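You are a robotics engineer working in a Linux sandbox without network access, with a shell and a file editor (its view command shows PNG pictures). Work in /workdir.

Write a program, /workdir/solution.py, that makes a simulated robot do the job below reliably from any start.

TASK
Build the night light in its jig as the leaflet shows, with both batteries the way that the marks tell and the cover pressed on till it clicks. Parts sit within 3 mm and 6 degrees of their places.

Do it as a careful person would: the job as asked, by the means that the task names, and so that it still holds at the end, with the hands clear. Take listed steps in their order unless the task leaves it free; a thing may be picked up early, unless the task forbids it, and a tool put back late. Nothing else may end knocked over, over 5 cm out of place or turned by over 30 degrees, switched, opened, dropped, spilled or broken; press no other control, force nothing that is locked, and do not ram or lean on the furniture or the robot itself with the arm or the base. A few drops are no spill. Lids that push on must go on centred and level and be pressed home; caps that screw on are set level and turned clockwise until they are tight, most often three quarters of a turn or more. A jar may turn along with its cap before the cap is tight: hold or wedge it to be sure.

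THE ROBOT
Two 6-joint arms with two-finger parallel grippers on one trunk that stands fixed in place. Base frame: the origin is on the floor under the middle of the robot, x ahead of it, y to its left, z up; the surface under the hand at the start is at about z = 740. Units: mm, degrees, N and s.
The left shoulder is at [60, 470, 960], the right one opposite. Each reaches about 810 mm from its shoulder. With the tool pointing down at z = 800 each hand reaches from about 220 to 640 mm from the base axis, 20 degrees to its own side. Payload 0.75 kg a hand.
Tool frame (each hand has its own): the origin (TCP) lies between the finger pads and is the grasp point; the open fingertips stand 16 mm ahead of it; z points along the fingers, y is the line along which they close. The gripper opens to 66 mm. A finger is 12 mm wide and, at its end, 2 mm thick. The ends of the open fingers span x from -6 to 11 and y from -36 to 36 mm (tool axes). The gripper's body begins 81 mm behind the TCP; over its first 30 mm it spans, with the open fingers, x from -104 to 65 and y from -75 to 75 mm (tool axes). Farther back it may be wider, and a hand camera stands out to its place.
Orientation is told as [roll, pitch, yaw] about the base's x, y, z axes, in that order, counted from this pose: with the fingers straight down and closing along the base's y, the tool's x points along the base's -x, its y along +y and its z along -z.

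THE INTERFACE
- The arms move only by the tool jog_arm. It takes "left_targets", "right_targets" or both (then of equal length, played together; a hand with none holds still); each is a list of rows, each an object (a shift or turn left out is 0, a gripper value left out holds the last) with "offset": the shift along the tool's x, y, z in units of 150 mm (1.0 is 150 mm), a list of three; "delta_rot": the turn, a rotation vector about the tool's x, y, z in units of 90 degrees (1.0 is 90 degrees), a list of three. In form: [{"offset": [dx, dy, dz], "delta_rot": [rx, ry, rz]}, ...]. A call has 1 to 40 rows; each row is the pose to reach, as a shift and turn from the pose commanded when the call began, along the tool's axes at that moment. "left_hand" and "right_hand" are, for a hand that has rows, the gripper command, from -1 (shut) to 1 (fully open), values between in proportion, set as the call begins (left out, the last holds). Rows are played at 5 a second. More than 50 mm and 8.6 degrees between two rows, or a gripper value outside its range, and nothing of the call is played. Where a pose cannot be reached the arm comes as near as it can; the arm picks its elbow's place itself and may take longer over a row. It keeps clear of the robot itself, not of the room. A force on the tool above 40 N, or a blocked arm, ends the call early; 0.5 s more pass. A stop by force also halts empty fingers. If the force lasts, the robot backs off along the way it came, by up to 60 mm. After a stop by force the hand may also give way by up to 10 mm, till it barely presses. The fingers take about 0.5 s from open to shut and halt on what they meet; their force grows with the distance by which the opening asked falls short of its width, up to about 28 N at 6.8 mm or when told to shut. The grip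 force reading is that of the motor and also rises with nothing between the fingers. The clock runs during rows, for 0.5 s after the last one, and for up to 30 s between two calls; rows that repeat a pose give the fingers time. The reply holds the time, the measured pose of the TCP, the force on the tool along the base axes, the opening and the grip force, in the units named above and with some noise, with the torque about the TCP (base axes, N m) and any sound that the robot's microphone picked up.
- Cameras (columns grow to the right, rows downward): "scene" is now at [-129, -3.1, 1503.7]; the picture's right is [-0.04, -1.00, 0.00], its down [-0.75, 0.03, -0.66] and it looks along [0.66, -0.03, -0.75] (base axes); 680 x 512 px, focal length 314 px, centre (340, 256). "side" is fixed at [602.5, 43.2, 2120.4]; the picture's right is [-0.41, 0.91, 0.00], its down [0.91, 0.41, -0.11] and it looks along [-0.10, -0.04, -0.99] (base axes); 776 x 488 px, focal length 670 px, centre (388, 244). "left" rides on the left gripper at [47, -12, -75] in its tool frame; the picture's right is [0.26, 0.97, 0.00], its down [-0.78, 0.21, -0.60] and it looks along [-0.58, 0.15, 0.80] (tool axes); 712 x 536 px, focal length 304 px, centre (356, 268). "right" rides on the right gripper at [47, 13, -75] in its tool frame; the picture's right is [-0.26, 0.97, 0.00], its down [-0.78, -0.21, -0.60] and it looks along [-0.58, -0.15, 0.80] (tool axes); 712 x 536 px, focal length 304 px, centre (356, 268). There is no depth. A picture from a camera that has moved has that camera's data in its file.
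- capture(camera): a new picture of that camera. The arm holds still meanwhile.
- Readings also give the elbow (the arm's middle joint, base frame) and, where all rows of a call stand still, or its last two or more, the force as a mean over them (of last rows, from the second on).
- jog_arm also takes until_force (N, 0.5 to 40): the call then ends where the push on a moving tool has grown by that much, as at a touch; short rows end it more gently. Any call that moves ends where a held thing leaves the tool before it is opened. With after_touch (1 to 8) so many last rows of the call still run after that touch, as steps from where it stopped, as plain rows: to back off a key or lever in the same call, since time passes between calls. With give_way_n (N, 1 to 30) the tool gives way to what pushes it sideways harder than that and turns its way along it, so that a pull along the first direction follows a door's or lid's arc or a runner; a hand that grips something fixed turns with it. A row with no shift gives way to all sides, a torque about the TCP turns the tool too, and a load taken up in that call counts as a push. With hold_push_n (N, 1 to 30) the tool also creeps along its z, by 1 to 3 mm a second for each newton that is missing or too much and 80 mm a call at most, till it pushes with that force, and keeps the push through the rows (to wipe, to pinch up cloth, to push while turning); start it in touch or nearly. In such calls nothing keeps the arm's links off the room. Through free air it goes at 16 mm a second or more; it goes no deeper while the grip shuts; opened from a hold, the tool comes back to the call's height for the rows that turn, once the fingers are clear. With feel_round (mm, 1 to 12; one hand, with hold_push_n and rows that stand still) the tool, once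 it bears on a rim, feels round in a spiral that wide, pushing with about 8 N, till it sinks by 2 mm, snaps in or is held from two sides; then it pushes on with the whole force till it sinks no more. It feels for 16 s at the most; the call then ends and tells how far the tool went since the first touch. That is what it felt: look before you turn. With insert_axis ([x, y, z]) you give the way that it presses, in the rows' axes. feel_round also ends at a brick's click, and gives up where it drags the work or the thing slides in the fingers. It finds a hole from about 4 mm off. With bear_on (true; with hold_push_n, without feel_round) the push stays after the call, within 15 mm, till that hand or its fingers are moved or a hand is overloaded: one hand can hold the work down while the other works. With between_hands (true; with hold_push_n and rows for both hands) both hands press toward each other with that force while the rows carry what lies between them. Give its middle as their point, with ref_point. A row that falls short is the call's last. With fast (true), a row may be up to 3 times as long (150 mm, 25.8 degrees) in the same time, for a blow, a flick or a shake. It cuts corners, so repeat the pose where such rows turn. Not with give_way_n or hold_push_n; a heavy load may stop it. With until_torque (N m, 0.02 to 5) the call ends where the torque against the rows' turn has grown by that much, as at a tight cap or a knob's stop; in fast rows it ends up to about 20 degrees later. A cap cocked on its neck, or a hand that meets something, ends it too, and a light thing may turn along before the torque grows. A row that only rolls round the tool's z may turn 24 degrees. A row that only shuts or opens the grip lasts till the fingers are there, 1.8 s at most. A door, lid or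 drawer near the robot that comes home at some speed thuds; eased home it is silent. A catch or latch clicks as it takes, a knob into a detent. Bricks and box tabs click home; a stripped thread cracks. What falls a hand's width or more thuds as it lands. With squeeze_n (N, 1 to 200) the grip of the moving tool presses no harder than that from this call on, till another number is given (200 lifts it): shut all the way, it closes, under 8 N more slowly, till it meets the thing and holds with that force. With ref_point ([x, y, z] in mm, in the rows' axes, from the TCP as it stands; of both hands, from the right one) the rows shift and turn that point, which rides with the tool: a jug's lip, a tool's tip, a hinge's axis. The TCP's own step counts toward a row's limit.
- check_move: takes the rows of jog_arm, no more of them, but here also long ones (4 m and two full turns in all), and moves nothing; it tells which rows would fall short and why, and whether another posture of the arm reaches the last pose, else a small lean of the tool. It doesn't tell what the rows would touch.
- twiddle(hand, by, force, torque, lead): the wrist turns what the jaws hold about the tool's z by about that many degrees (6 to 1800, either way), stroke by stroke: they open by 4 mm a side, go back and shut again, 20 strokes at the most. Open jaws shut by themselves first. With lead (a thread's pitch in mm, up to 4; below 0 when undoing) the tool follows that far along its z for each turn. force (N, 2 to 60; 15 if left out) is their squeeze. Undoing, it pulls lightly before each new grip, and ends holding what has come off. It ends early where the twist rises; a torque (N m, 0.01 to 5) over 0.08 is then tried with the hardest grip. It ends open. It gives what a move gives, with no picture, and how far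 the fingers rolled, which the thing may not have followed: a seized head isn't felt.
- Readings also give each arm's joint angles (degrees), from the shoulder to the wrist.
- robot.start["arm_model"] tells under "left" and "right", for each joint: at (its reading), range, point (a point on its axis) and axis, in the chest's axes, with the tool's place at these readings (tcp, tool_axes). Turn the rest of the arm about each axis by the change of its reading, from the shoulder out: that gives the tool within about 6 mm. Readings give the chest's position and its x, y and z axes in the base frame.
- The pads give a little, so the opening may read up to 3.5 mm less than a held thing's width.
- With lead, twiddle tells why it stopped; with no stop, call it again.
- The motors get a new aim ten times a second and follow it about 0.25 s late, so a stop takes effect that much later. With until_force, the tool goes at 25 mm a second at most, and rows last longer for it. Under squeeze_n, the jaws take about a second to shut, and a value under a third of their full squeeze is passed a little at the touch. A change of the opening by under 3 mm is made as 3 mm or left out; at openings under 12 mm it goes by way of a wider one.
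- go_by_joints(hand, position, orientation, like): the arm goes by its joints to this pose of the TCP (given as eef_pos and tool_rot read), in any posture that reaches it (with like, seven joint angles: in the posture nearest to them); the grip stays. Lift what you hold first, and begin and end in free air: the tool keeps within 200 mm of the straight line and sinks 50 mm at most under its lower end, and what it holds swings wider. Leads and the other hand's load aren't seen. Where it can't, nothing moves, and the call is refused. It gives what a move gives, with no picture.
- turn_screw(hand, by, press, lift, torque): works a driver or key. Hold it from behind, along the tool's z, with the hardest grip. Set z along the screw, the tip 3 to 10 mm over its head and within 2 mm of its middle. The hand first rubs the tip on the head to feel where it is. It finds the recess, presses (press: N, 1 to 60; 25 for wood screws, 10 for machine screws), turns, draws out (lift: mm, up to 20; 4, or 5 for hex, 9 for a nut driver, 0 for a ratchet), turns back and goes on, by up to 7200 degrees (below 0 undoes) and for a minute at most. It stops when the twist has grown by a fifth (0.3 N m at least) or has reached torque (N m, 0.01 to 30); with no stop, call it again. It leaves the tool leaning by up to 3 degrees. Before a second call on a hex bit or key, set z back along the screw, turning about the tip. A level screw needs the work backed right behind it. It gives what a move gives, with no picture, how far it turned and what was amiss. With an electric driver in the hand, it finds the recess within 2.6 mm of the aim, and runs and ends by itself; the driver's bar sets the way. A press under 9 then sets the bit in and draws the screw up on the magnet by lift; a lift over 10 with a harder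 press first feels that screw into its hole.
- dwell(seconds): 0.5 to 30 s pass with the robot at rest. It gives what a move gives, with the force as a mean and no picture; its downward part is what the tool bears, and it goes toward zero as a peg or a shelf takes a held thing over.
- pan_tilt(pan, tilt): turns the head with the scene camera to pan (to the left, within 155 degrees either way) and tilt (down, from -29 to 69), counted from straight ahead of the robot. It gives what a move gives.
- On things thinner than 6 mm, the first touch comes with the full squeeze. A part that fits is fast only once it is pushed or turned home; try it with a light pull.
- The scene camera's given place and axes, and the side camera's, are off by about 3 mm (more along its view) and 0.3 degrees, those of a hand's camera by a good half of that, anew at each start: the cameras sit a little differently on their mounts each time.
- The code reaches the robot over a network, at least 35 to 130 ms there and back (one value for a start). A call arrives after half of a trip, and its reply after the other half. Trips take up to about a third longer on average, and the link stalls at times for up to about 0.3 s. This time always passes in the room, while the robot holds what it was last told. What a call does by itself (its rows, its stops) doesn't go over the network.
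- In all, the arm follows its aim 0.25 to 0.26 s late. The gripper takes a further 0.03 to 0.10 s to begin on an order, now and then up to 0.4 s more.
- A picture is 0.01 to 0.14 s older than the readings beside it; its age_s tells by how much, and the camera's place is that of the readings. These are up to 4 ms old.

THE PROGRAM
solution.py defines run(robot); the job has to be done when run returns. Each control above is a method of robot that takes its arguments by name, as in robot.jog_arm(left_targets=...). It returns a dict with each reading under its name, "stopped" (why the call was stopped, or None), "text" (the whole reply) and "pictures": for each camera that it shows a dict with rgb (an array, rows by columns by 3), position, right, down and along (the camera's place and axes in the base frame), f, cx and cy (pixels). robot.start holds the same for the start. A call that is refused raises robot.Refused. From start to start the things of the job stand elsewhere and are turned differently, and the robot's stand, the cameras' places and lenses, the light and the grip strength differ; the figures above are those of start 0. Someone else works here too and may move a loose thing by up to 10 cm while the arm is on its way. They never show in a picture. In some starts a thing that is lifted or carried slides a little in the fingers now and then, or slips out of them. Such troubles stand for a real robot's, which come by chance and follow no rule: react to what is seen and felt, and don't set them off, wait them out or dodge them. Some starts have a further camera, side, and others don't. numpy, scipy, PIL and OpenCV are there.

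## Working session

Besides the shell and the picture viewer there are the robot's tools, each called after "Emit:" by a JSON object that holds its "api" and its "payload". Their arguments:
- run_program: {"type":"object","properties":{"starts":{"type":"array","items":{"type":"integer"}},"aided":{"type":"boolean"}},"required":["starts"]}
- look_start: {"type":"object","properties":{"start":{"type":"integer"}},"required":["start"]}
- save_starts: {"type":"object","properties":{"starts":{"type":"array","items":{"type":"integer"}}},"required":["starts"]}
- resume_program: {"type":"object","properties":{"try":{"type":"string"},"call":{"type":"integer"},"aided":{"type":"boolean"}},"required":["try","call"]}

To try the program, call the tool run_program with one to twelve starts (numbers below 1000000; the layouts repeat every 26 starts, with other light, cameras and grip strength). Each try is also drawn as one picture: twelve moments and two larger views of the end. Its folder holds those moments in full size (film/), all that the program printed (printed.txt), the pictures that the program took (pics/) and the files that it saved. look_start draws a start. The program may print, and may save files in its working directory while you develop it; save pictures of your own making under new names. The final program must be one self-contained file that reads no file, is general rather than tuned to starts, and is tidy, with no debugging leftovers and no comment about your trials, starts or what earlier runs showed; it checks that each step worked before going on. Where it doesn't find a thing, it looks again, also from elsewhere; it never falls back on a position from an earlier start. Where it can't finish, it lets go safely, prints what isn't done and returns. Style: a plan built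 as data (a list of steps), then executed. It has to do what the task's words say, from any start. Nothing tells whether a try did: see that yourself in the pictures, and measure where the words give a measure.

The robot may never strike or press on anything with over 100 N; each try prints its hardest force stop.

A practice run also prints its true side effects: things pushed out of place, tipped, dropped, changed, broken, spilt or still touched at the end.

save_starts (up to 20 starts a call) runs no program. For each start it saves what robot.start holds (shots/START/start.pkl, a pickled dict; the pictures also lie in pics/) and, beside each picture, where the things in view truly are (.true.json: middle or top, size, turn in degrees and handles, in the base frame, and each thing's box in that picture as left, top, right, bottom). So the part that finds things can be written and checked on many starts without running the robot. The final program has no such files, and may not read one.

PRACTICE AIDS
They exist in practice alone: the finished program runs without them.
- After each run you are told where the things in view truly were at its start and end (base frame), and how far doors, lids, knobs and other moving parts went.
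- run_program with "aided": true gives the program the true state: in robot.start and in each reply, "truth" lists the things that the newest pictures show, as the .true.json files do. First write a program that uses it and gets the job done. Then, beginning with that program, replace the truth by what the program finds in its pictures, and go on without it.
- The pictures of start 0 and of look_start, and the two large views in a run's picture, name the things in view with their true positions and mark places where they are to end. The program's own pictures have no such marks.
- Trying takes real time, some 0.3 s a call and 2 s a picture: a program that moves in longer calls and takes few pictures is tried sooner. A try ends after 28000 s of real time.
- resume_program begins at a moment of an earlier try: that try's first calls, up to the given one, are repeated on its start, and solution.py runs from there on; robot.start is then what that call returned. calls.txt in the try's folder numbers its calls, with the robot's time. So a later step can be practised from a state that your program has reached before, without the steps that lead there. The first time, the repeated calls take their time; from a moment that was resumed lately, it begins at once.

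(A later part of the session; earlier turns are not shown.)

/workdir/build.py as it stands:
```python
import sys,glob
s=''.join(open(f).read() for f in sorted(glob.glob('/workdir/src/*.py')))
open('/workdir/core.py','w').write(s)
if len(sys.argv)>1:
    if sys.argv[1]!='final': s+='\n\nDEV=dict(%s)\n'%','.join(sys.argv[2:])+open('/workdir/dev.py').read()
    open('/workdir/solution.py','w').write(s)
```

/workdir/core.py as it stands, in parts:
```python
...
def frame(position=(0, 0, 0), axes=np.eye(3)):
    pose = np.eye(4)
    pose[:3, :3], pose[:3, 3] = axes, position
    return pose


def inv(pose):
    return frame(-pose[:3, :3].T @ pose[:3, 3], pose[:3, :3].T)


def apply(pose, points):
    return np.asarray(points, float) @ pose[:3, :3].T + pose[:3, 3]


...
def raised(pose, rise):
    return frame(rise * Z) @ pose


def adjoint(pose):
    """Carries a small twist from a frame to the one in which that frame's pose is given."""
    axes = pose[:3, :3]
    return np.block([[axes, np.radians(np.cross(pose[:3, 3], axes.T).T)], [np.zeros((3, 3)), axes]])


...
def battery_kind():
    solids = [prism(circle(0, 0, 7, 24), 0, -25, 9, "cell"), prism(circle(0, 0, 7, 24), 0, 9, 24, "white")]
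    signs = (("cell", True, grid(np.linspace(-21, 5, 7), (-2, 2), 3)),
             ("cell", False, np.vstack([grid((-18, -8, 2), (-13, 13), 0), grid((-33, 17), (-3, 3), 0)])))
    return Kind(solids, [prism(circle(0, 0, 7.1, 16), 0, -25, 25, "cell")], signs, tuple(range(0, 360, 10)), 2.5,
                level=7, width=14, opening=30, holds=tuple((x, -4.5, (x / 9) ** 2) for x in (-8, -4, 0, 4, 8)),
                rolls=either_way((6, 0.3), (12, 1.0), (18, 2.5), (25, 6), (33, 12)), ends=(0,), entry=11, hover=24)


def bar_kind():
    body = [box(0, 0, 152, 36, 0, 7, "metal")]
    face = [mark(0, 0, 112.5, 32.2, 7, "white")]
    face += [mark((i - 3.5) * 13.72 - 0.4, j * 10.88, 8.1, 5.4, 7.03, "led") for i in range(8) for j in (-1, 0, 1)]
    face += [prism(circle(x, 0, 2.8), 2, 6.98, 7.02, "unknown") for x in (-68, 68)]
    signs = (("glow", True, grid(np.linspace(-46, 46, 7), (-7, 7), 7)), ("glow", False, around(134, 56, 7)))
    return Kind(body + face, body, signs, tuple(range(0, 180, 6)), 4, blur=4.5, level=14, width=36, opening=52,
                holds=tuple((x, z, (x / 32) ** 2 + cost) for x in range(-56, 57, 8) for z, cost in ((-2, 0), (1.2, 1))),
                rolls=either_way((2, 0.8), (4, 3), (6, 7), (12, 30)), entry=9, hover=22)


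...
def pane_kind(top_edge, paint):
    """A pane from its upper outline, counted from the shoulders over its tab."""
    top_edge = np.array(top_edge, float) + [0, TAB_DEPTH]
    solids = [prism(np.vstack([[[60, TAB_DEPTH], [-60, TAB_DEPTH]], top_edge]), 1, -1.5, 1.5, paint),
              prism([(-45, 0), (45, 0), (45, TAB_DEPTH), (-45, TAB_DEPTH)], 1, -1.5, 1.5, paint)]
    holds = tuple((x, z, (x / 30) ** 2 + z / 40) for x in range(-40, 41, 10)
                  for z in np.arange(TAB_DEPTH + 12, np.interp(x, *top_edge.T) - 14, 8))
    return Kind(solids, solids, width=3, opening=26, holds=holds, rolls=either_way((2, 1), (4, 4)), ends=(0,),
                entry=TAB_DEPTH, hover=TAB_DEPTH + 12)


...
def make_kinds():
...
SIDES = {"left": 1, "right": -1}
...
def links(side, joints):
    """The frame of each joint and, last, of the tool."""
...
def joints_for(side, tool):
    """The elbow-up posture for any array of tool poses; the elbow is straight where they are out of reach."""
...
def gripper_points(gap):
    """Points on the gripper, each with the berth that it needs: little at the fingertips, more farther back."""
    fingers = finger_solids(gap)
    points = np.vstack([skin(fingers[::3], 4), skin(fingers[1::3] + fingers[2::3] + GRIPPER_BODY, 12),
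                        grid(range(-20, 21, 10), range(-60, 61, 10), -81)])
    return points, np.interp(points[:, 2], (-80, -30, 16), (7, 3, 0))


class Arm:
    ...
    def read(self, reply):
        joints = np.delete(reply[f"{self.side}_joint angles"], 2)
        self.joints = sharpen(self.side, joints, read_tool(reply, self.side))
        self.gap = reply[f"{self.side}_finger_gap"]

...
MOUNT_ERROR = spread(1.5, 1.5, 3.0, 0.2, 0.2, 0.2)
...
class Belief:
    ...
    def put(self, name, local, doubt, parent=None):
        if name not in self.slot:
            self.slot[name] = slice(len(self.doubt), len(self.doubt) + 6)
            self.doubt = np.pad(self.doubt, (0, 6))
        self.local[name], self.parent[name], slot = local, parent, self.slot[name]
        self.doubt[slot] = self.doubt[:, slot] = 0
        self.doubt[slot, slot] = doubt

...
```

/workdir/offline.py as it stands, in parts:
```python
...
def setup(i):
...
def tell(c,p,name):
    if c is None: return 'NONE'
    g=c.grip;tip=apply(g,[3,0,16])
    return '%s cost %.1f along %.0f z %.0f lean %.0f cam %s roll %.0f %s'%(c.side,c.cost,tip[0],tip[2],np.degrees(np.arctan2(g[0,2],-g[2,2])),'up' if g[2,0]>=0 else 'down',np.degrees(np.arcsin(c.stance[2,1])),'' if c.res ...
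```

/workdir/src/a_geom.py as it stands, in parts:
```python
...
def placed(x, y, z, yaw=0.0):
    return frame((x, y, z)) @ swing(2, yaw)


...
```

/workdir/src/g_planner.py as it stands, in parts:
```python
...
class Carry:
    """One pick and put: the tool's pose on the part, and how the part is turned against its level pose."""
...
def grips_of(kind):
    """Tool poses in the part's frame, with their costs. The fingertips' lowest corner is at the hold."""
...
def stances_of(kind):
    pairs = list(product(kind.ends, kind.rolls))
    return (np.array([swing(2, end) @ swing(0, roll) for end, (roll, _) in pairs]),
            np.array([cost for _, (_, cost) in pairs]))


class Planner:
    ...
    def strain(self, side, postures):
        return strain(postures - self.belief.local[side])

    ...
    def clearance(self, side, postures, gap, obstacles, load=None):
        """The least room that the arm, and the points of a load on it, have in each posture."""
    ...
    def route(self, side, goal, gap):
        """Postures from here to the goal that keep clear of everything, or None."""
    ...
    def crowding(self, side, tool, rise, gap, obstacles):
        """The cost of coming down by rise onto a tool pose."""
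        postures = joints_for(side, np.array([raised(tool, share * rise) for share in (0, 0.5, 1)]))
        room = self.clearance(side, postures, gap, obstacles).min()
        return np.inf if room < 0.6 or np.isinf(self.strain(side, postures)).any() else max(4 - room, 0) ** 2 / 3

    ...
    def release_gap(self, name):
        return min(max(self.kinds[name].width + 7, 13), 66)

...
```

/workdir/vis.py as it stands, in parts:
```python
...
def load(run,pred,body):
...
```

```bash
cd /workdir && cat src/e_belief.py src/f_eyes.py src/g_planner.py offline.py t_plan.py
```

```text
# ---------------------------------------------------------------- what is where

JOINT_ERRORS = spread(0.6, 0.7, 1.2, 2.0, 2.0, 4.0)
HAND_PLAY = spread(0.5, 0.5, 0.5, 0.2, 0.2, 0.2)
MOUNT_ERROR = spread(1.5, 1.5, 3.0, 0.2, 0.2, 0.2)
MODEL_ERROR = spread(0.1, 0.1, 0.15, 0.15, 0.1, 0.08)


class Belief:
    """A Kalman filter over a tree of frames, with six numbers to each.

    "left" is that arm, with the errors of its joint readings; "left hand" is the true tool, which has some
    play of its own; "left camera" rides on it. A thing hangs on the base frame or on the hand that holds it.
    """

    def __init__(self, arms):
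        self.local, self.parent, self.slot, self.doubt = {}, {}, {}, np.zeros((0, 0))
        self.joints = {side: arms[side].joints for side in SIDES}
        for side in SIDES:
            self.put(side, np.zeros(6), JOINT_ERRORS)
            self.put(f"{side} hand", np.eye(4), HAND_PLAY, side)

    def put(self, name, local, doubt, parent=None):
        if name not in self.slot:
            self.slot[name] = slice(len(self.doubt), len(self.doubt) + 6)
            self.doubt = np.pad(self.doubt, (0, 6))
        self.local[name], self.parent[name], slot = local, parent, self.slot[name]
        self.doubt[slot] = self.doubt[:, slot] = 0
        self.doubt[slot, slot] = doubt

    def forget(self, name):
        self.local.pop(name, None)

    def loosen(self, name, doubt):
        self.doubt[self.slot[name], self.slot[name]] += doubt

    def follow(self, side, joints):
        """Takes new joint readings; the farther the hand went, the less its former play tells."""
        way, angle = apart(tool_at(side, self.joints[side]), tool_at(side, joints))
        kept, hand = np.exp(-way / 120 - angle / 30 - 0.003), f"{side} hand"
        self.joints[side], self.local[hand] = joints, from_twist(kept * to_twist(self.local[hand]))
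        self.doubt[self.slot[hand]] *= kept
        self.doubt[:, self.slot[hand]] *= kept
        self.loosen(hand, (1 - kept ** 2) * HAND_PLAY)

    def pose(self, name):
        if name is None:
            return np.eye(4)
        if name in SIDES:
            return tool_at(name, self.joints[name] + self.local[name])
        return self.pose(self.parent[name]) @ self.local[name]

    def relative(self, viewer, name):
        return inv(self.pose(viewer)) @ self.pose(name)

    def slopes(self, viewer, name):
        """How the pose of a thing, as seen from the viewer, depends on all the numbers."""
        pose, slopes = self.pose(name), np.zeros((6, len(self.doubt)))
        for node, sign in ((name, 1), (viewer, -1)):
            while node is not None:
                slopes[:, self.slot[node]] += sign * (
                    joint_slopes(node, self.joints[node] + self.local[node], pose) if node in SIDES
                    else adjoint(inv(pose) @ self.pose(node)))
                node = self.parent[node]
        return slopes

    def relative_doubt(self, viewer, name):
        slopes = self.slopes(viewer, name)
        return slopes @ self.doubt @ slopes.T

    def learn(self, viewer, name, fit):
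        """Takes in what a fit has measured."""
        blunt = np.linalg.inv(np.eye(6) + fit.knowledge @ MODEL_ERROR)
        knowledge, pull = blunt @ fit.knowledge, blunt @ fit.pull
        start, change = dict(self.local), np.zeros(len(self.doubt))
        for _ in range(3):
            slopes = self.slopes(viewer, name)
            shared = self.doubt @ slopes.T
            gain = shared @ np.linalg.inv(np.eye(6) + knowledge @ slopes @ shared)
            error = to_twist(inv(self.relative(viewer, name)) @ fit.pose) + slopes @ change
            change = gain @ (knowledge @ error + pull)
            for node, local in start.items():
                step = change[self.slot[node]]
                self.local[node] = local + step if node in SIDES else local @ from_twist(step)
        self.doubt = self.doubt - gain @ knowledge @ shared.T
        self.doubt = (self.doubt + self.doubt.T) / 2


# ---------------------------------------------------------------- looking

FIXED = spread(9, 9, 0.7, 0.15, 0.15, 3)
IN_RACK = spread(1, 0.6, 0.4, 4, 0.4, 0.6)
IN_HAND = spread(1.5, 0.6, 1.5, 1.5, 3, 1.5)
NUDGED = spread(0.1, 0.1, 0.1, 0.2, 0.2, 0.1)
SLID = spread(6, 2, 6, 3, 10, 3)


def loose_doubt(name):
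    return spread(8, 8, 5, 0.1 if name in BATTERIES else 4, 10 if name in BATTERIES else 4, 9)


class Eyes:
    """Takes pictures and keeps the belief in step with them."""

    def __init__(self, arms, belief, kinds):
        self.arms, self.belief, self.kinds = arms, belief, kinds
        self.whites, self.mounts = {}, {}

    def known(self):
        return [name for name in self.kinds if name in self.belief.local]

    def update(self):
        for side in SIDES:
            self.belief.follow(side, self.arms[side].joints)

    def capture(self, side):
        view = View(self.arms.robot.capture(camera=side)["pictures"][side], self.whites.get(side))
        self.whites[side], arm = view.white, self.arms[side]
        if side not in self.mounts:
            self.mounts[side] = inv(tool_at(side, arm.joints)) @ view.pose
            doubt = adjoint(inv(self.mounts[side]))
            doubt = frame(axes=self.mounts[side][:3, :3].T)
            self.belief.put(f"{side} camera", self.mounts[side], adjoint(doubt) @ MOUNT_ERROR @ adjoint(doubt).T,
                            f"{side} hand")
        arm.joints = sharpen(side, arm.joints, view.pose @ inv(self.mounts[side]))
        self.update()
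        return view

    def scene(self, camera, side=None, without=()):
        """All that is known, as shapes and poses in the frame of a camera at that pose."""
        shapes = [(ROOM, np.eye(4))]
        shapes += [(self.kinds[name].solids, self.belief.pose(name)) for name in self.known() if name not in without]
        for owner in SIDES:
            if f"{owner} hand" not in without:
                fingers = finger_solids(round(2 * self.arms[owner].gap) / 2)
                shapes.append((fingers + GRIPPER_BODY * (owner != side), self.belief.pose(f"{owner} hand")))
        return [(solids, inv(camera) @ pose) for solids, pose in shapes]

    def fit(self, view, side, name, extra=0):
        camera = f"{side} camera"
        solids = self.kinds[name].solids if name in self.kinds else finger_solids(round(2 * self.arms[side].gap) / 2)
        return Fit(view, solids, self.belief.relative(camera, name),
                   self.belief.relative_doubt(camera, name) + MODEL_ERROR + extra,
                   self.scene(self.belief.pose(camera), side, (name,)))

    def track(self, view, side, name):
        """Refines a thing's pose. True if it was seen, False if it is missing, None if it is out of sight."""
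        camera = f"{side} camera"
        if np.linalg.norm(self.belief.relative(camera, name)[:3, 3]) > 420:
            return None
        movable = name in self.kinds and name not in FIXTURES
        if movable:
            self.belief.loosen(name, NUDGED)
        fit = self.fit(view, side, name)
        if movable and fit.expected >= 12 and (fit.share < 0.7 or fit.surprise > 4):
            wider = SLID if self.belief.parent[name] else loose_doubt(name)
            second = self.fit(view, side, name, wider)
            if second.share > max(0.55, fit.share + 0.1 * (fit.surprise <= 4) - 0.05 * (fit.surprise > 4)):
                self.belief.loosen(name, wider)
                fit = second
        if fit.expected < 12:
            return None
        if fit.share < 0.5 or fit.surprise > 6:
            return False
        self.belief.learn(camera, name, fit)
        return True

    def look(self, side, *names):
        """Takes a picture and tracks the fixtures and these things; tells which of them it saw."""
        self.view = self.capture(side)
        return {name: self.track(self.view, side, name) for name in dict.fromkeys(FIXTURES + names)
                if name in self.belief.local}

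    def hidden(self, view, camera, side, name):
        """The pixels that show the robot or another thing which could be taken for this one."""
        width, height = view.size
        pixels = np.stack(np.meshgrid(np.arange(2, width, 4), np.arange(2, height, 4)), -1).astype(float)
        scene = self.scene(camera, side, (name,) if name in FIXTURES else (name, "tray"))[1:]
        depth = cast(scene, np.zeros(3), view.rays(pixels).reshape(-1, 3))[0].reshape(pixels.shape[:2])
        return cv2.resize(np.isfinite(depth).astype(np.uint8), (width, height), interpolation=cv2.INTER_NEAREST) > 0

    def survey(self, names):
        """Finds things roughly with the head camera; gives those that it could not find."""
        view = View(self.arms.robot.capture(camera="scene")["pictures"]["scene"])
        self.update()
        missing = []
        for name in names:
            places = hunt(view, view.pose, self.kinds[name], self.hidden(view, view.pose, None, name))
            if not places:
                missing.append(name)
                continue
            self.belief.put(name, places[0][1], FIXED if name in FIXTURES else loose_doubt(name))
            if name == "rack":
                self.sort_panes(view)
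        return missing

    def sort_panes(self, view):
        """Tells by their colours which pane stands in which slot of the rack."""
        slots = [self.belief.pose("rack") @ slot for slot in RACK_SLOTS]

        def misfit(name, slot):
            pane = self.kinds[name].solids[0]
            points = grid((-30, -15, 15, 30), (0,), 0) + (0.72 * pane.corners[:, 2].max() - 6) * Z
            tones = tone(view.colours(view.project(apply(inv(view.pose) @ slot, points))))
            return np.minimum(mismatch(tones, pane.paint), 20).sum()

        order = min(permutations(PANES), key=lambda names: sum(map(misfit, names, slots)))
        for name, slot in zip(order, RACK_SLOTS):
            self.belief.put(name, slot, IN_RACK, "rack")

    def search(self, view, side, name):
        """Looks for a loose thing all over a hand camera's picture."""
        camera = self.belief.pose(f"{side} camera")
        former, best = self.belief.local.get(name), None
        for _, place in hunt(view, camera, self.kinds[name], self.hidden(view, camera, side, name)):
            self.belief.put(name, place, loose_doubt(name))
            fit = self.fit(view, side, name)
            if fit.share > 0.6 and fit.count > 12 and (best is None or fit.count > best[0].count):
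                best = fit, place
        if best is None:
            self.belief.local[name] = former
            return False
        self.belief.put(name, best[1], loose_doubt(name))
        self.belief.learn(f"{side} camera", name, best[0])
        return True


# ---------------------------------------------------------------- planning

LEANS = np.arange(-72, 73, 6)
BERTH = 18.0
LIFTS = sorted(product([(0, 0)] + list(product((7, 14, 24), (0, 1))), repeat=2),
               key=lambda pair: sum(angle * (1 + 0.3 * fold) for angle, fold in pair))
REST_PLACES = [(x, y, yaw) for x in (340, 400) for y in range(-180, 181, 60) for yaw in range(-90, 90, 30)]
RELAY_COST = 7.0
FREE_SIGHT = unit(np.array([-0.27, 0.0, 1.0]))


@dataclass
class Carry:
    """One pick and put: the tool's pose on the part, and how the part is turned against its level pose."""
    cost: float
    side: str
    grip: np.ndarray
    stance: np.ndarray
    rest: np.ndarray = None


def grips_of(kind):
    """Tool poses in the part's frame, with their costs. The fingertips' lowest corner is at the hold."""
    poses, costs = [], []
    for (along, height, cost), lean, flip in product(kind.holds, LEANS, (0, 180)):
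        axes = swing(1, lean) @ frame(axes=TOOL_DOWN) @ swing(2, flip)
        poses.append(frame((along, 0, height + 5 * abs(axes[2, 0]))) @ axes @ frame((-3, 0, -16)))
        costs.append(cost + (lean / 45) ** 2 + max(-axes[2, 0], 0) * 2.5)
    return np.array(poses), np.array(costs)


def stances_of(kind):
    pairs = list(product(kind.ends, kind.rolls))
    return (np.array([swing(2, end) @ swing(0, roll) for end, (roll, _) in pairs]),
            np.array([cost for _, (_, cost) in pairs]))


class Planner:
    """Chooses grips, viewpoints and routes. Postures here are true ones: readings plus their errors."""

    def __init__(self, eyes):
        self.eyes, self.arms, self.belief, self.kinds = eyes, eyes.arms, eyes.belief, eyes.kinds
        self.grips = {name: grips_of(kind) for name, kind in self.kinds.items() if kind.holds}
        self.skins = {name: skin(self.kinds[name].hull, 8) for name in self.grips}

    def posture(self, side):
        return self.arms[side].joints + self.belief.local[side]

    def strain(self, side, postures):
        return strain(postures - self.belief.local[side])

    def held(self, side):
        return next((name for name in self.eyes.known() if self.belief.parent[name] == f"{side} hand"), None)

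    def obstacles(self, without=()):
        names = [name for name in self.eyes.known()
                 if name not in without and name not in (self.held("left"), self.held("right"))]
        return [(ROOM, np.eye(4))] + [(self.kinds[name].hull, self.belief.pose(name)) for name in names]

    def arm_as_obstacle(self, side):
        frames, part = links(side, self.posture(side)), self.held(side)
        shapes = [(finger_solids(round(self.arms[side].gap)) + GRIPPER_BODY, frames[6]),
                  ([box(0, 0, 80, 90, -30, FOREARM + 40, "finger")], frames[2])]
        return shapes + ([(self.kinds[part].hull, self.belief.pose(part))] if part else [])

    def clearance(self, side, postures, gap, obstacles, load=None):
        """The least room that the arm, and the points of a load on it, have in each posture."""
        points, radii = gripper_points(round(gap))
        if load is not None:
            points, radii = np.vstack([points, load]), np.r_[radii, np.zeros(len(load))]
        frames = links(side, np.atleast_2d(postures))
        forearm = np.linspace(frames[2][:, :3, 3], frames[3][:, :3, 3], 9, axis=1)
        points = np.concatenate([points @ np.swapaxes(frames[6][:, :3, :3], 1, 2) + frames[6][:, None, :3, 3], forearm], 1)
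        radii = np.r_[radii, np.full(9, 48)]
        room = np.full(points.shape[:2], 60.0)
        for solids, pose in obstacles:
            local, corners = apply(inv(pose), points), np.vstack([solid.corners for solid in solids])
            near = np.all((local > corners.min(0) - 60 - radii[:, None]) & (local < corners.max(0) + 60 + radii[:, None]), -1)
            if near.any():
                distance = np.min([solid.clearance(local[near]) for solid in solids], 0)
                room[near] = np.minimum(room[near], distance - np.broadcast_to(radii, near.shape)[near])
        return room.min(1)

    def route(self, side, goal, gap):
        """Postures from here to the goal that keep clear of everything, or None."""
        start, part = self.posture(side), self.held(side)
        load = apply(self.belief.local[part], self.skins[part]) if part else None
        obstacles = self.obstacles() + self.arm_as_obstacle(OTHER[side])
        ends = self.clearance(side, [start, goal], gap, obstacles, load)
        if ends[1] < 0:
            return None
        for lifts in LIFTS:
            tops = [end + angle * np.array([0, -1 - 0.6 * fold, 1.3 * fold, 0, 0.3 * fold, 0])
                    for end, (angle, fold) in zip((start, goal), lifts)]
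            stops = [start, *tops, goal]
            way = np.vstack([between(side, a, b, 24) for a, b in zip(stops, stops[1:]) if np.any(a != b)] or [[goal]])
            tools = tool_at(side, np.vstack([start, way]))
            gone = np.cumsum([sum(apart(a, b) * np.array([1, 2])) for a, b in zip(tools, tools[1:])])
            wanted = np.minimum(BERTH, np.minimum(ends[0] + 0.15 * gone, ends[1] + 0.15 * (gone[-1] - gone)) - 2)
            if np.all(self.clearance(side, way, gap, obstacles, load) >= wanted):
                return way
        return None

    def crowding(self, side, tool, rise, gap, obstacles):
        """The cost of coming down by rise onto a tool pose."""
        postures = joints_for(side, np.array([raised(tool, share * rise) for share in (0, 0.5, 1)]))
        room = self.clearance(side, postures, gap, obstacles).min()
        return np.inf if room < 0.6 or np.isinf(self.strain(side, postures)).any() else max(4 - room, 0) ** 2 / 3

    def options(self, side, name, pose, grips):
        """For each stance and grip of a part at a pose: the tool's pose, and its cost apart from crowding."""
        stances, costs = stances_of(self.kinds[name])
        tools = pose @ stances[:, None] @ grips
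        return tools, costs[:, None] + self.strain(side, joints_for(side, tools))

    def cheapest(self, side, name, legs, grip_costs, limit=np.inf):
        """The best grip and a stance for each leg; a leg is (tools, costs, gap, obstacles).

        Crowding is slow to reckon and so is added only where it may change the choice.
        """
        checked = set()
        for _ in range(500):
            totals = grip_costs + sum(costs.min(0) for _, costs, _, _ in legs)
            grip = np.argmin(totals)
            if not totals[grip] < limit:
                return None
            stances = [np.argmin(costs[:, grip]) for _, costs, _, _ in legs]
            unchecked = [leg for leg, stance in enumerate(stances) if (leg, stance, grip) not in checked]
            if not unchecked:
                return totals[grip], grip, stances
            leg, stance = unchecked[0], stances[unchecked[0]]
            tools, costs, gap, obstacles = legs[leg]
            costs[stance, grip] += self.crowding(side, tools[stance, grip], self.kinds[name].hover + 6, gap, obstacles)
            checked.add((leg, stance, grip))
        return None

    def release_gap(self, name):
        return min(max(self.kinds[name].width + 7, 13), 66)

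    def carry(self, name, source, target, limit=np.inf):
        """The best way for one hand to take a part from one pose to another."""
        kind, (grips, costs), others = self.kinds[name], self.grips[name], self.obstacles((name,))
        best = None
        for side in SIDES:
            legs = [(*self.options(side, name, source, grips), kind.opening, others + [(kind.hull, source)]),
                    (*self.options(side, name, target, grips), self.release_gap(name), others)]
            found = self.cheapest(side, name, legs, costs, best.cost if best else limit)
            if found:
                best = Carry(found[0], side, grips[found[1]], stances_of(kind)[0][found[2][0]])
        return best

    def first_carry(self, name, source, target):
        """The carry to make now: to the target, or to a place on the table from which that goes better."""
        best = self.carry(name, source, target)
        limit = (best.cost if best else np.inf) - RELAY_COST
        if name in PANES or limit < 4:
            return best
        kind, (grips, costs), others = self.kinds[name], self.grips[name], self.obstacles((name,))[1:]
        ends = {side: [costs + self.options(side, name, pose, grips)[1].min(0) for pose in (source, target)]
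                for side in SIDES}
        rests = []
        for (x, y, yaw), end in product(REST_PLACES, (0, 180)[:3 - len(kind.ends)]):
            rest = placed(x, y, TABLE_TOP - kind.hull[0].corners[:, 2].min(), yaw + end)
            points = apply(rest, self.skins[name])
            if points[:, 0].min() > 280 and all(solid.clearance(apply(inv(pose), points)).min() > 25
                                                for solids, pose in others for solid in solids):
                tools = rest @ swing(2, np.array(kind.ends))[:, None] @ grips
                here = {side: self.strain(side, joints_for(side, tools)).min(0) for side in SIDES}
                rests.append((sum(min(np.min(ends[side][leg] + here[side]) for side in SIDES) for leg in (0, 1)), rest))
        for hope, rest in sorted(rests, key=lambda pair: pair[0])[:6]:
            first = self.carry(name, source, rest, limit) if hope < limit else None
            second = first and self.carry(name, rest, target, limit - first.cost)
            if second:
                best, first.rest, limit = first, rest, first.cost + second.cost - 1
        return best

    def stance(self, side, name, target):
        """How to turn the part that the hand holds against its target, so that the arm gets there best."""
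        grips = inv(self.belief.local[name])[None]
        leg = (*self.options(side, name, target, grips), self.release_gap(name), self.obstacles())
        found = self.cheapest(side, name, [leg], np.zeros(1))
        return stances_of(self.kinds[name])[0][found[2][0]] if found else None

    def viewpoint(self, side, point, towards, distance, obstacles):
        """A posture whose camera looks at a point from about this distance, about in this direction."""
        mount = self.belief.local[f"{side} camera"][:3, 3]
        azimuth, lean, twist, farther = np.array(list(product(
            range(0, 360, 30), range(0, 81, 16), range(0, 360, 20), (1, 1.2, 1.5, 1.9)))).T
        tools = swing(2, azimuth) @ swing(1, lean) @ swing(2, twist) @ frame(axes=TOOL_DOWN)
        sights = tools[:, :3, :3] @ FREE_SIGHT
        tools[:, :3, 3] = point - distance * farther[:, None] * sights - tools[:, :3, :3] @ mount
        postures = joints_for(side, tools)
        costs = 12 * np.sum((sights - unit(towards)) ** 2, 1) + 6 * (farther - 1) + self.strain(side, postures)
        costs += np.abs(postures - self.posture(side)).max(1) / 60
        best = [index for index in np.argsort(costs)[:600] if np.isfinite(costs[index])]
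        for first in range(0, len(best), 40):
            batch = postures[best[first:first + 40]]
            clear = self.clearance(side, batch, 66, obstacles) > BERTH + 6
            if clear.any():
                return batch[np.argmax(clear)]
        return None
import pickle,json,time,os
os.system('python /workdir/build.py')
from core import *
np.set_printoptions(precision=1,suppress=True,linewidth=200)
class Fake:
    def __init__(s,start): s.start=start
def truth(i):
    T={}
    for c in('side','scene'):
        for t in json.load(open(f'/workdir/shots/{i}/pics/000_{c}.true.json'))['things']:
            n=t['name']
            if n=='battery':
                if any(T[k]['centre']==t['centre'] for k in T if k in BATTERIES): continue
                n=BATTERIES[BATTERIES[0] in T]
            T[{'wooden cover':'cover'}.get(n,n)]=t
    return T
def setup(i):
    s=pickle.load(open(f'/workdir/shots/{i}/start.pkl','rb'))
    arms=Arms(Fake(s));b=Belief(arms);k=make_kinds();e=Eyes(arms,b,k);p=Planner(e)
    for side in SIDES: arms[side].joints=PARKED.copy();b.put(side+' camera',frame((47,-12.5*SIDES[side],-75)),MOUNT_ERROR,side+' hand')
    e.update();T=truth(i)
    m=T['mountain pane']['centre'] if 'mountain pane' in T else np.array(T['sun pane']['centre'])-[65,0,0]
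    jx,jy=m[0]-10,m[1]+250
    b.put('jig',placed(jx,jy,740,-90),FIXED);b.put('tray',placed(jx+10,jy+260,740,-90),FIXED);b.put('rack',placed(jx+10,jy-250,740,-90),FIXED)
    for n,sl in zip(PANES,RACK_SLOTS): b.put(n,sl,IN_RACK,'rack')
    b.put('light bar',placed(jx+10,jy+260,756,-90),FIXED)
    for n in BATTERIES+('cover',):
        if n not in T: continue
        t=T[n];P=placed(*t['centre'],t['yaw'])
        if t['tilt']:
            tr=b.pose('tray');a=[k['tray'].hull[0].clearance(apply(inv(tr),apply(P,[sg*25,0,0]))*[1,1,0]-[0,0,0]) for sg in(-1,1)]
            d=[np.linalg.norm(apply(inv(tr),apply(P,[sg*25,0,0]))[:2]) for sg in(-1,1)]
            P=P@swing(1,t['tilt']*(1 if d[0]<d[1] else -1))
        b.put(n,P@frame((0,0,-21.2*(n=='cover'))),FIXED)
    return s,arms,b,k,e,p,(jx,jy)
def tell(c,p,name):
    if c is None: return 'NONE'
    g=c.grip;tip=apply(g,[3,0,16])
    return '%s cost %.1f along %.0f z %.0f lean %.0f cam %s roll %.0f %s'%(c.side,c.cost,tip[0],tip[2],np.degrees(np.arctan2(g[0,2],-g[2,2])),'up' if g[2,0]>=0 else 'down',np.degrees(np.arcsin(c.stance[2,1])),'' if c.rest is None else 'REST %s %.0f'%(c.rest[:2,3],heading(c.rest)))
from offline import *
import sys
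for i in map(int,sys.argv[1:]) if sys.argv[1:] else range(26):
    s,arms,b,k,e,p,J=setup(i);print('==',i,J)
    jig=b.pose('jig');t0=time.time()
    bats=sorted([n for n in BATTERIES if n in b.local],key=lambda n:-b.pose(n)[1,3])
    steps=[(n,jig@placed(x,0,25)) for n,x in zip(bats,BAYS)]+[('light bar',jig@placed(0,0,33)),('cover',jig@placed(0,0,12))]+[(n,jig@placed(0,y,42.4)) for n,y in zip(PANES,(-12,0,12))]
    for n,goal in steps:
        if n not in b.local: continue
        src=b.pose(n);c=p.first_carry(n,src,goal);txt=tell(c,p,n)
        if c and c.rest is not None: b.put(n,c.rest,FIXED);c=p.carry(n,c.rest,goal);txt+=' -> '+tell(c,p,n)
        if c is None or c.cost>7 or '->' in txt or len(sys.argv)>1: print('  ',n[:8],src[:3,3],'%.0f'%heading(src),txt)
        b.put(n,goal,FIXED)
    if time.time()-t0>12: print('   time %.1f'%(time.time()-t0))
```

View /workdir/start0/pics/000_scene.png

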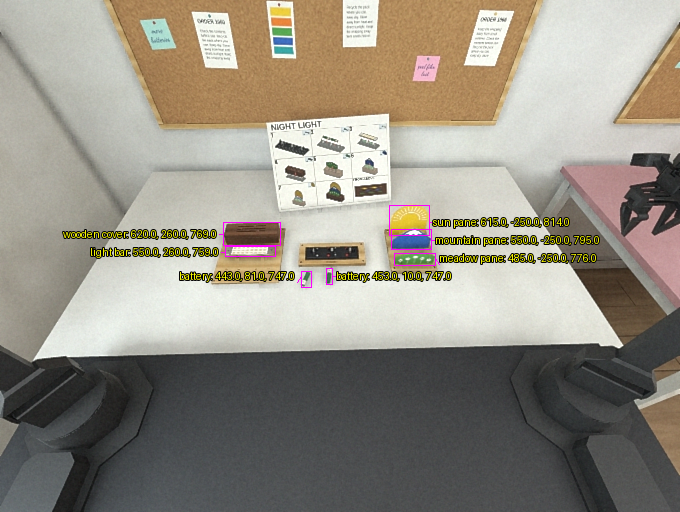

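```bash
cd /workdir && cat base.py lg.py mont.py; ls runs runs/*/ | head -80; python - <<'E'
import json
print(json.dumps(json.load(open('shots/0/pics/000_scene.true.json')),indent=0)[:3000])
E
```

```text
import numpy as np, pickle, time, os
from scipy.spatial.transform import Rotation as Rot
R0=np.diag([-1.,1,-1])
def rv(w): return Rot.from_rotvec(w).as_matrix()
def rpy(r): return Rot.from_euler('xyz',r,degrees=True).as_matrix()@R0
def T(R,p):
    M=np.eye(4);M[:3,:3]=R;M[:3,3]=p;return M
UP=np.hypot(300,60);FORE=300.;HAND=199.7;BEND=np.arctan2(60,300)
SG={'left':1,'right':-1}
def fk(side,q):
    s=SG[side];a=np.radians(q)
    R=rv([0,0,-s*a[0]])@rv([0,a[1],0]);p=np.array([60,470*s,960.])+R@[60,0,300]
    R=R@rv([0,a[2],0]);p=p+R@[0,0,FORE]
    R=R@rv([0,0,-s*a[3]])@rv([0,a[4],0])@rv([0,0,-s*a[5]])
    return T(R,p+R@[0,0,HAND])
def ik(side,M):
    s=SG[side];w=M[:3,3]-HAND*M[:3,2]-[60,470*s,960.]
    az=np.arctan2(w[1],w[0]);r=np.hypot(w[0],w[1]);D=np.linalg.norm(w)
    g=np.arccos(np.clip((D*D-UP*UP-FORE*FORE)/(2*UP*FORE),-1,1))
    al=np.arctan2(r,w[2])-np.arctan2(FORE*np.sin(g),UP+FORE*np.cos(g))
    R=(rv([0,0,az])@rv([0,al+g,0])).T@M[:3,:3]
    a,b,c=Rot.from_matrix(R).as_euler('ZYZ')
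    return np.degrees([-s*az,al-BEND,g+BEND,-s*a,b,-s*c]),D
def pose(p,yaw=0,lean=0,to=0):
    """tool turned by yaw about the vertical, then its fingers leant by lean toward azimuth to"""
    t=np.radians(to)
    return T(rv(np.radians(lean)*np.array([np.sin(t),-np.cos(t),0]))@rpy([0,0,yaw]),p)
BODY=np.array([[x,y,16] for x in(-6,11) for y in(-36,36)]+[[x,y,z] for x,z in((-102,-95),(-112,-117)) for y in(-23,23)]+[[x,y,-81] for x in(-30,35) for y in(-75,75)]+[[65,y,z] for y in(-25,25) for z in(-70,-95)],float)
LOG=[]
class X:
    def __init__(s,robot):
        s.r=robot;s.o=robot.start
        s.cmd={h:T(rpy(s.o[h+'_tool_rot']),s.o[h+'_eef_pos']) for h in SG}
    def rd(s,h): return T(rpy(s.o[h+'_tool_rot']),s.o[h+'_eef_pos'])
    def move(s,h,M,step=25,hold=1,grip=None,tag='',**kw):
        A=s.cmd[h];D=np.linalg.inv(A)@M
        d=D[:3,3];w=Rot.from_matrix(D[:3,:3]).as_rotvec(degrees=True)
        n=min(40-hold,int(max(np.linalg.norm(d)/step,np.linalg.norm(w)/7))+1)
        far=max(ik(h,A@T(rv(np.radians(w*k/n)),d*k/n))[1] for k in range(1,n+1))
        if far>601: print('TOO FAR',tag,far);return
        rows=[{'offset':list(d*k/n/150),'delta_rot':list(w*k/n/90)} for k in list(range(1,n+1))+[n]*hold]
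        if grip is not None: kw[h+'_hand']=grip
        s.o=o=s.r.jog_arm(**{h+'_targets':rows},**kw)
        s.cmd[h]=M
        q=np.delete(o[h+'_joint angles'],2);qc,D=ik(h,M)
        LOG.append(dict(kind='move',h=h,cmd=M,tag=tag,o={k:v for k,v in o.items() if k!='pictures'}))
        print(tag,h,np.round(M[:3,3]),'D %.0f'%D,'err',np.round(o[h+'_eef_pos']-M[:3,3],1),'dq',np.round(q-qc,2),o[h+'_ft_force'],o[h+'_finger_gap'],o['stopped'],o['text'].split('t: ')[0][:200])
        return o
    def go(s,h,M,hold=1,grip=None,tag='',**kw):
        A=s.cmd[h];qa,_=ik(h,A);qb,D=ik(h,M)
        n=1
        while True:
            Ms=[fk(h,qa+(qb-qa)*k/n) for k in range(n+1)]
            if all(np.linalg.norm(a[:3,3]-b[:3,3])<30 and Rot.from_matrix(a[:3,:3].T@b[:3,:3]).magnitude()<np.radians(7.5) for a,b in zip(Ms,Ms[1:])) and np.abs(qb-qa).max()/n<8: break
            n+=1
        Ms=Ms[1:]+[Ms[-1]]*hold
        if grip is not None: kw[h+'_hand']=grip
        for i in range(0,len(Ms),40):
            rows=[]
            for P in Ms[i:i+40]:
                E=np.linalg.inv(s.cmd[h])@P
                rows.append({'offset':list(E[:3,3]/150),'delta_rot':list(Rot.from_matrix(E[:3,:3]).as_rotvec(degrees=True)/90)})
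            s.o=o=s.r.jog_arm(**{h+'_targets':rows},**kw);s.cmd[h]=P
        q=np.delete(o[h+'_joint angles'],2)
        LOG.append(dict(kind='move',h=h,cmd=M,tag=tag,o={k:v for k,v in o.items() if k!='pictures'}))
        if np.abs(q-qb).max()>3 or o['stopped']: print(tag,h,np.round(M[:3,3]),'D %.0f'%D,'err',np.round(o[h+'_eef_pos']-M[:3,3],1),'dq',np.round(q-qb,2),o[h+'_ft_force'],o[h+'_finger_gap'],o['stopped'],o['text'].split('t: ')[0][:200])
        return o
    def cap(s,c,tag=''):
        o=s.r.capture(camera=c)
        LOG.append(dict(kind='pic',cam=c,tag=tag,pic=dict(o['pictures'][c]),truth=o.get('truth'),o={k:v for k,v in s.o.items() if k!='pictures'}))
        return o
def save(): pickle.dump(LOG,open('log.pkl','wb'))
import pickle,cv2,numpy as np
from mont import mont
def pics(run):
    return [e for e in pickle.load(open(f'runs/{run}/log.pkl','rb')) if e['kind']=='pic']
def show(P,cols=2,scale=1,flip=True,out='v/m.png'):
    ims=[]
    for e in P:
        im=e['pic']['rgb'][:,:,::-1]
        im=np.ascontiguousarray(im[::-1,::-1] if flip else im)
        cv2.putText(im,e['tag'],(5,25),0,0.8,(0,0,255),2);ims.append(im)
    mont(ims,out,cols,scale)
import sys,cv2,numpy as np
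def mont(files,out,cols=2,scale=1.0,flip=False):
    ims=[]
    for f in files:
        im=cv2.imread(f) if isinstance(f,str) else f
        if flip: im=np.ascontiguousarray(im[::-1,::-1])
        if scale!=1: im=cv2.resize(im,None,fx=scale,fy=scale,interpolation=cv2.INTER_AREA if scale<1 else cv2.INTER_CUBIC)
        if isinstance(f,str): cv2.putText(im,f.split('/')[-1][:-4],(5,20),0,0.6,(0,0,255),2)
        ims.append(im)
    H=max(i.shape[0] for i in ims);W=max(i.shape[1] for i in ims)
    ims=[cv2.copyMakeBorder(i,0,H-i.shape[0],0,W-i.shape[1],0) for i in ims]
    while len(ims)%cols: ims.append(ims[0]*0)
    cv2.imwrite(out,np.vstack([np.hstack(ims[j:j+cols]) for j in range(0,len(ims),cols)]))
if __name__=='__main__':
    mont(sys.argv[4:],'v/m.png',int(sys.argv[1]),float(sys.argv[2]),int(sys.argv[3]))
runs:
003_start0
004_start3
005_start23
006_start0
006_start9
007_start0
007_start6
008_start0
008_start6

runs/003_start0/:
calls.txt
film
film.png
log.pkl
pics
printed.txt
solution.py

runs/004_start3/:
calls.txt
film
film.png
log.pkl
pics
printed.txt
solution.py

runs/005_start23/:
calls.txt
film
film.png
log.pkl
pics
printed.txt
solution.py

runs/006_start0/:
calls.txt
film
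film.png
log.pkl
pics
printed.txt
solution.py

runs/006_start9/:
calls.txt
film
film.png
log.pkl
pics
printed.txt
solution.py

runs/007_start0/:
calls.txt
film
film.png
log.pkl
pics
printed.txt
solution.py

runs/007_start6/:
calls.txt
film
film.png
log.pkl
pics
printed.txt
solution.py

runs/008_start0/:
calls.txt
film
film.png
log.pkl
pics
{
"time_s": 0.0,
"things": [
{
"name": "light bar",
"centre": [
550.0,
260.0,
759.0
],
"size": [
152.0,
36.0,
7.0
],
"yaw": -90.0,
"tilt": 0,
"foot_top_z": [
756.0,
763.0
],
"box": [
225,
246,
275,
256
]
},
{
"name": "meadow pane",
"centre": [
485.0,
-250.0,
776.0
],
"size": [
120.0,
3.0,
60.0
],
"yaw": -90.0,
"tilt": 0,
"foot_top_z": [
746.0,
806.0
],
"box": [
394,
253,
435,
265
]
},
{
"name": "mountain pane",
"centre": [
550.0,
-250.0,
795.0
],
"size": [
120.0,
3.0,
98.0
],
"yaw": -90.0,
"tilt": 0,
"foot_top_z": [
746.0,
844.0
],
"box": [
391,
229,
431,
249
]
},
{
"name": "sun pane",
"centre": [
615.0,
-250.0,
814.0
],
"size": [
120.0,
3.0,
136.0
],
"yaw": -90.0,
"tilt": 0,
"foot_top_z": [
746.0,
882.0
],
"box": [
389,
205,
429,
235
]
},
{
"name": "battery",
"centre": [
443.0,
81.0,
747.0
],
"size": [
50.0,
14.0,
14.0
],
"yaw": 162.0,
"tilt": 0,
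"foot_top_z": [
740.0,
754.0
],
"box": [
301,
271,
311,
287
]
},
{
"name": "battery",
"centre": [
453.0,
10.0,
747.0
],
"size": [
50.0,
14.0,
14.0
],
"yaw": -8.0,
"tilt": 0,
"foot_top_z": [
740.0,
754.0
],
"box": [
326,
268,
332,
284
]
},
{
"name": "wooden cover",
"centre": [
620.0,
260.0,
769.0
],
"size": [
170.0,
56.0,
43.0
],
"yaw": -89.0,
"tilt": 0,
"foot_top_z": [
748.0,
790.0
],
"box": [
223,
222,
280,
245
]
}
]
}
```

```bash
cd /workdir && python - <<'E'
import re
p='src/g_planner.py';s=open(p).read()
a=s.index('    def crowding(');b=s.index('    def release_gap(')
s=s[:a]+'''    def crowding(self, side, tools, rise, gap, obstacles):
        """The cost of coming down by rise onto each of these tool poses."""
        room = np.full(len(tools), 60.0)
        for share in (0, 0.5, 1):
            free = room >= 0.6
            if free.any():
                postures = joints_for(side, raised(tools[free], share * rise))
                room[free] = np.minimum(room[free], self.clearance(side, postures, gap, obstacles, far=4))
        return np.where(room < 0.6, np.inf, np.maximum(4 - room, 0) ** 2 / 3)

    def options(self, side, name, pose, grips):
        """For each stance and grip of a part at a pose: the tool's pose, and its cost apart from crowding."""
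        stances, costs = stances_of(self.kinds[name])
        tools = pose @ stances[:, None] @ grips
        strains = [self.strain(side, joints_for(side, raised(tools, rise))) for rise in (0, self.kinds[name].hover + 6)]
        return tools, costs[:, None] + np.maximum(*strains)

    def cheapest(self, side, name, legs, grip_costs, limit=np.inf):
        """The best grip and a stance for each leg; a leg is (tools, costs, gap, obstacles).

        Crowding is slow to reckon and so is added only where it may change the choice.
        """
        checked = [np.zeros(costs.shape, bool) for _, costs, _, _ in legs]
        while True:
            totals = grip_costs + sum(costs.min(0) for _, costs, _, _ in legs)
            grips = np.argsort(totals)[:40]
            grips = grips[totals[grips] < limit]
            if not len(grips):
                return None
            stances = [np.argmin(costs[:, grips], 0) for _, costs, _, _ in legs]
            waiting = [~done[stance, grips] for done, stance in zip(checked, stances)]
            if not any(wait[0] for wait in waiting):
                return totals[grips[0]], grips[0], [stance[0] for stance in stances]
            for (tools, costs, gap, obstacles), done, stance, wait in zip(legs, checked, stances, waiting):
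                chosen = stance[wait], grips[wait]
                costs[chosen] += self.crowding(side, tools[chosen], self.kinds[name].hover + 6, gap, obstacles)
                done[chosen] = True

'''+s[b:]
a=s.index('    def clearance(');b=s.index('    def route(')
s=s[:a]+'''    def clearance(self, side, postures, gap, obstacles, load=None, far=30.0):
        """The least room that the arm, and the points of a load on it, have in each posture, up to far."""
        points, radii = gripper_points(round(gap))
        if load is not None:
            points, radii = np.vstack([points, load]), np.r_[radii, np.zeros(len(load))]
        frames = links(side, np.atleast_2d(postures))
        forearm = np.linspace(frames[2][:, :3, 3], frames[3][:, :3, 3], 9, axis=1)
        hand = points @ np.swapaxes(frames[6][:, :3, :3], 1, 2) + frames[6][:, None, :3, 3]
        room = np.full(len(hand), float(far))
        for points, radii in ((hand, radii), (forearm, np.full(9, 48.0))):
            (xs, ys, zs), reach = np.moveaxis(points, -1, 0).copy(), radii.max() + far
            for solids, pose in obstacles:
                corners = apply(pose, np.vstack([solid.corners for solid in solids]))
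                low, high = corners.min(0) - reach, corners.max(0) + reach
                rows, columns = np.nonzero((zs < high[2]) & (zs > low[2]) & (xs < high[0]) & (xs > low[0])
                                           & (ys < high[1]) & (ys > low[1]))
                if len(rows):
                    local = apply(inv(pose), points[rows, columns])
                    np.minimum.at(room, rows, np.min([solid.clearance(local) for solid in solids], 0) - radii[columns])
        return room

'''+s[b:]
open(p,'w').write(s)
p='src/b_things.py';s=open(p).read()
s=s.replace('width=14, opening=30','width=14, opening=26').replace('width=36, opening=52','width=36, opening=45').replace('width=3, opening=26','width=3, opening=20')
open(p,'w').write(s)
p='src/f_eyes.py';s=open(p).read()
s=s.replace('''            doubt = adjoint(inv(self.mounts[side]))
            doubt = frame(axes=self.mounts[side][:3, :3].T)
            self.belief.put(f"{side} camera", self.mounts[side], adjoint(doubt) @ MOUNT_ERROR @ adjoint(doubt).T,
                            f"{side} hand")
''','''            self.belief.put(f"{side} camera", self.mounts[side], MOUNT_ERROR, f"{side} hand")
''')
open(p,'w').write(s)
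E
python build.py; python -c "
from core import *
print(len(gripper_points(40)[0]), [(n,len(grips_of(k)[0])) for n,k in make_kinds().items() if k.holds])"
time python t_plan.py 0 1 6; python -c "import numpy, scipy, cv2; print(numpy.__version__, scipy.__version__, cv2.__version__)"
```

```text
601 [('light bar', 1500), ('cover', 1700), ('first battery', 250), ('second battery', 250), ('meadow pane', 1250), ('mountain pane', 3000), ('sun pane', 5450)]
== 0 (540.0, 0.0)
   first ba [443.  81. 747.] 162 left cost 1.4 along 0 z -4 lean 0 cam up roll 0 REST [340.   0.] -150 -> left cost 2.1 along 0 z -2 lean 30 cam up roll 0 
   second b [453.  10. 747.] -8 left cost 6.3 along 0 z -1 lean 42 cam up roll 0 
   light ba [550. 260. 756.] -90 left cost 6.8 along 56 z 5 lean -42 cam up roll -2 
   cover [620.  260.  747.8] -89 left cost 0.9 along -16 z 23 lean 36 cam up roll 0 
   meadow p [ 485.  -250.   745.7] -90 right cost 1.3 along 0 z 27 lean -36 cam up roll 0 
   mountain [ 550.  -250.   745.7] -90 right cost 2.6 along 10 z 67 lean -42 cam up roll 0 
   sun pane [ 615.  -250.   745.7] -90 right cost 4.0 along 20 z 100 lean -48 cam up roll 0 
== 1 (540.0, -100.0)
   first ba [ 414. -134.  747.] -63 right cost 1.8 along 0 z -2 lean -24 cam up roll 0 
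   second b [ 402. -203.  747.] 13 right cost 1.5 along 0 z -4 lean -6 cam up roll 0 
   light ba [550. 160. 756.] -90 left cost 12.4 along -56 z 5 lean 48 cam up roll 0 
   cover [ 643.  -108.   739.8] 98 NONE
   meadow p [ 485.  -350.   745.7] -90 right cost 0.7 along 0 z 25 lean -12 cam up roll 0 
   mountain [ 550.  -350.   745.7] -90 right cost 1.8 along 0 z 66 lean -18 cam up roll 0 
   sun pane [ 615.  -350.   745.7] -90 right cost 3.0 along 0 z 106 lean -30 cam up roll 0 
== 6 (590.0, 0.0)
   first ba [453.  90. 747.] 44 NONE
   second b [ 473. -106.  747.] 133 NONE
   light ba [600. 260. 756.] -90 left cost 9.7 along -56 z 5 lean 42 cam up roll 2 
   cover [670.  260.  747.8] -90 left cost 17.3 along -64 z 30 lean 30 cam up roll 4 
   meadow p [ 535.  -250.   745.7] -90 right cost 3.7 along 30 z 44 lean -48 cam up roll 0 
   mountain [ 600.  -250.   745.7] -90 right cost 5.0 along 30 z 68 lean -60 cam up roll 0 
   sun pane [ 665.  -250.   745.7] -90 right cost 13.3 along 40 z 108 lean -54 cam up roll 2 
2.3.5 1.16.1 4.12.0
real	0m20.300s
user	0m18.911s
sys	0m1.499s
```

```bash
cd /workdir && cat > t_dbg.py <<'E'
from offline import *
import sys
i=int(sys.argv[1]);name=sys.argv[2]
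s,arms,b,k,e,p,J=setup(i)
kind=k[name];grips,costs=p.grips[name];src=b.pose(name)
if len(sys.argv)>3: src=b.pose('jig')@placed(*map(float,sys.argv[3:6]))
others=p.obstacles((name,))
for side in SIDES:
    tools,c=p.options(side,name,src,grips)
    st=stances_of(kind)[0]
    for j in range(len(st)):
        ok=np.flatnonzero(np.isfinite(c[j]))
        if not len(ok): continue
        gap=kind.opening if len(sys.argv)<4 else p.release_gap(name)
        r=[p.clearance(side,joints_for(side,tools[j,ok]),gap,o) for o in (others[:1],others[1:],[(kind.hull,src)])]
        if len(sys.argv)>3: r[2]=r[2]*0+30
        m=np.min(r,0);bst=np.argmax(m)
        print(side,'roll %.0f'%np.degrees(np.arcsin(st[j][2,1])),len(ok),(m>0.6).sum(),[round(x[bst],1) for x in r],tell(Carry(c[j,ok[bst]],side,grips[ok[bst]],st[j]),p,name))
E
python t_dbg.py 1 cover; python t_dbg.py 6 'first battery' -29 0 25
```

```text
right roll -12 21 0 [np.float64(12.1), np.float64(2.9), np.float64(-1.9)] right cost 24.3 along -64 z 22 lean 24 cam down roll -12 
right roll -18 287 0 [np.float64(8.0), np.float64(2.1), np.float64(-4.4)] right cost 31.3 along -32 z 21 lean 12 cam up roll -18 
right roll 12 21 0 [np.float64(12.1), np.float64(2.9), np.float64(-1.9)] right cost 24.3 along 64 z 22 lean -24 cam down roll 12 
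right roll 18 287 0 [np.float64(8.0), np.float64(9.0), np.float64(-4.4)] right cost 33.8 along 16 z 21 lean -12 cam up roll 18 
left roll 6 3 0 [np.float64(19.2), np.float64(0.5), np.float64(30.0)] left cost 3.2 along -8 z -1 lean 48 cam down roll 6 
left roll 12 51 0 [np.float64(18.0), np.float64(0.0), np.float64(30.0)] left cost 2.5 along -8 z -2 lean 30 cam up roll 12 
left roll 18 74 0 [np.float64(16.9), np.float64(-1.1), np.float64(30.0)] left cost 2.6 along 8 z -1 lean 42 cam down roll 18 
left roll 25 95 0 [np.float64(15.7), np.float64(-2.3), np.float64(30.0)] left cost 6.1 along -4 z -3 lean 18 cam down roll 25 
left roll 33 91 0 [np.float64(14.5), np.float64(-3.5), np.float64(30.0)] left cost 12.8 along -8 z -3 lean 18 cam down roll 33 
right roll 25 17 0 [np.float64(15.7), np.float64(-2.3), np.float64(30.0)] right cost 9.2 along 0 z -1 lean -42 cam down roll 25 
right roll 33 54 0 [np.float64(12.2), np.float64(-3.5), np.float64(30.0)] right cost 14.4 along 0 z -1 lean -48 cam down roll 33 
```

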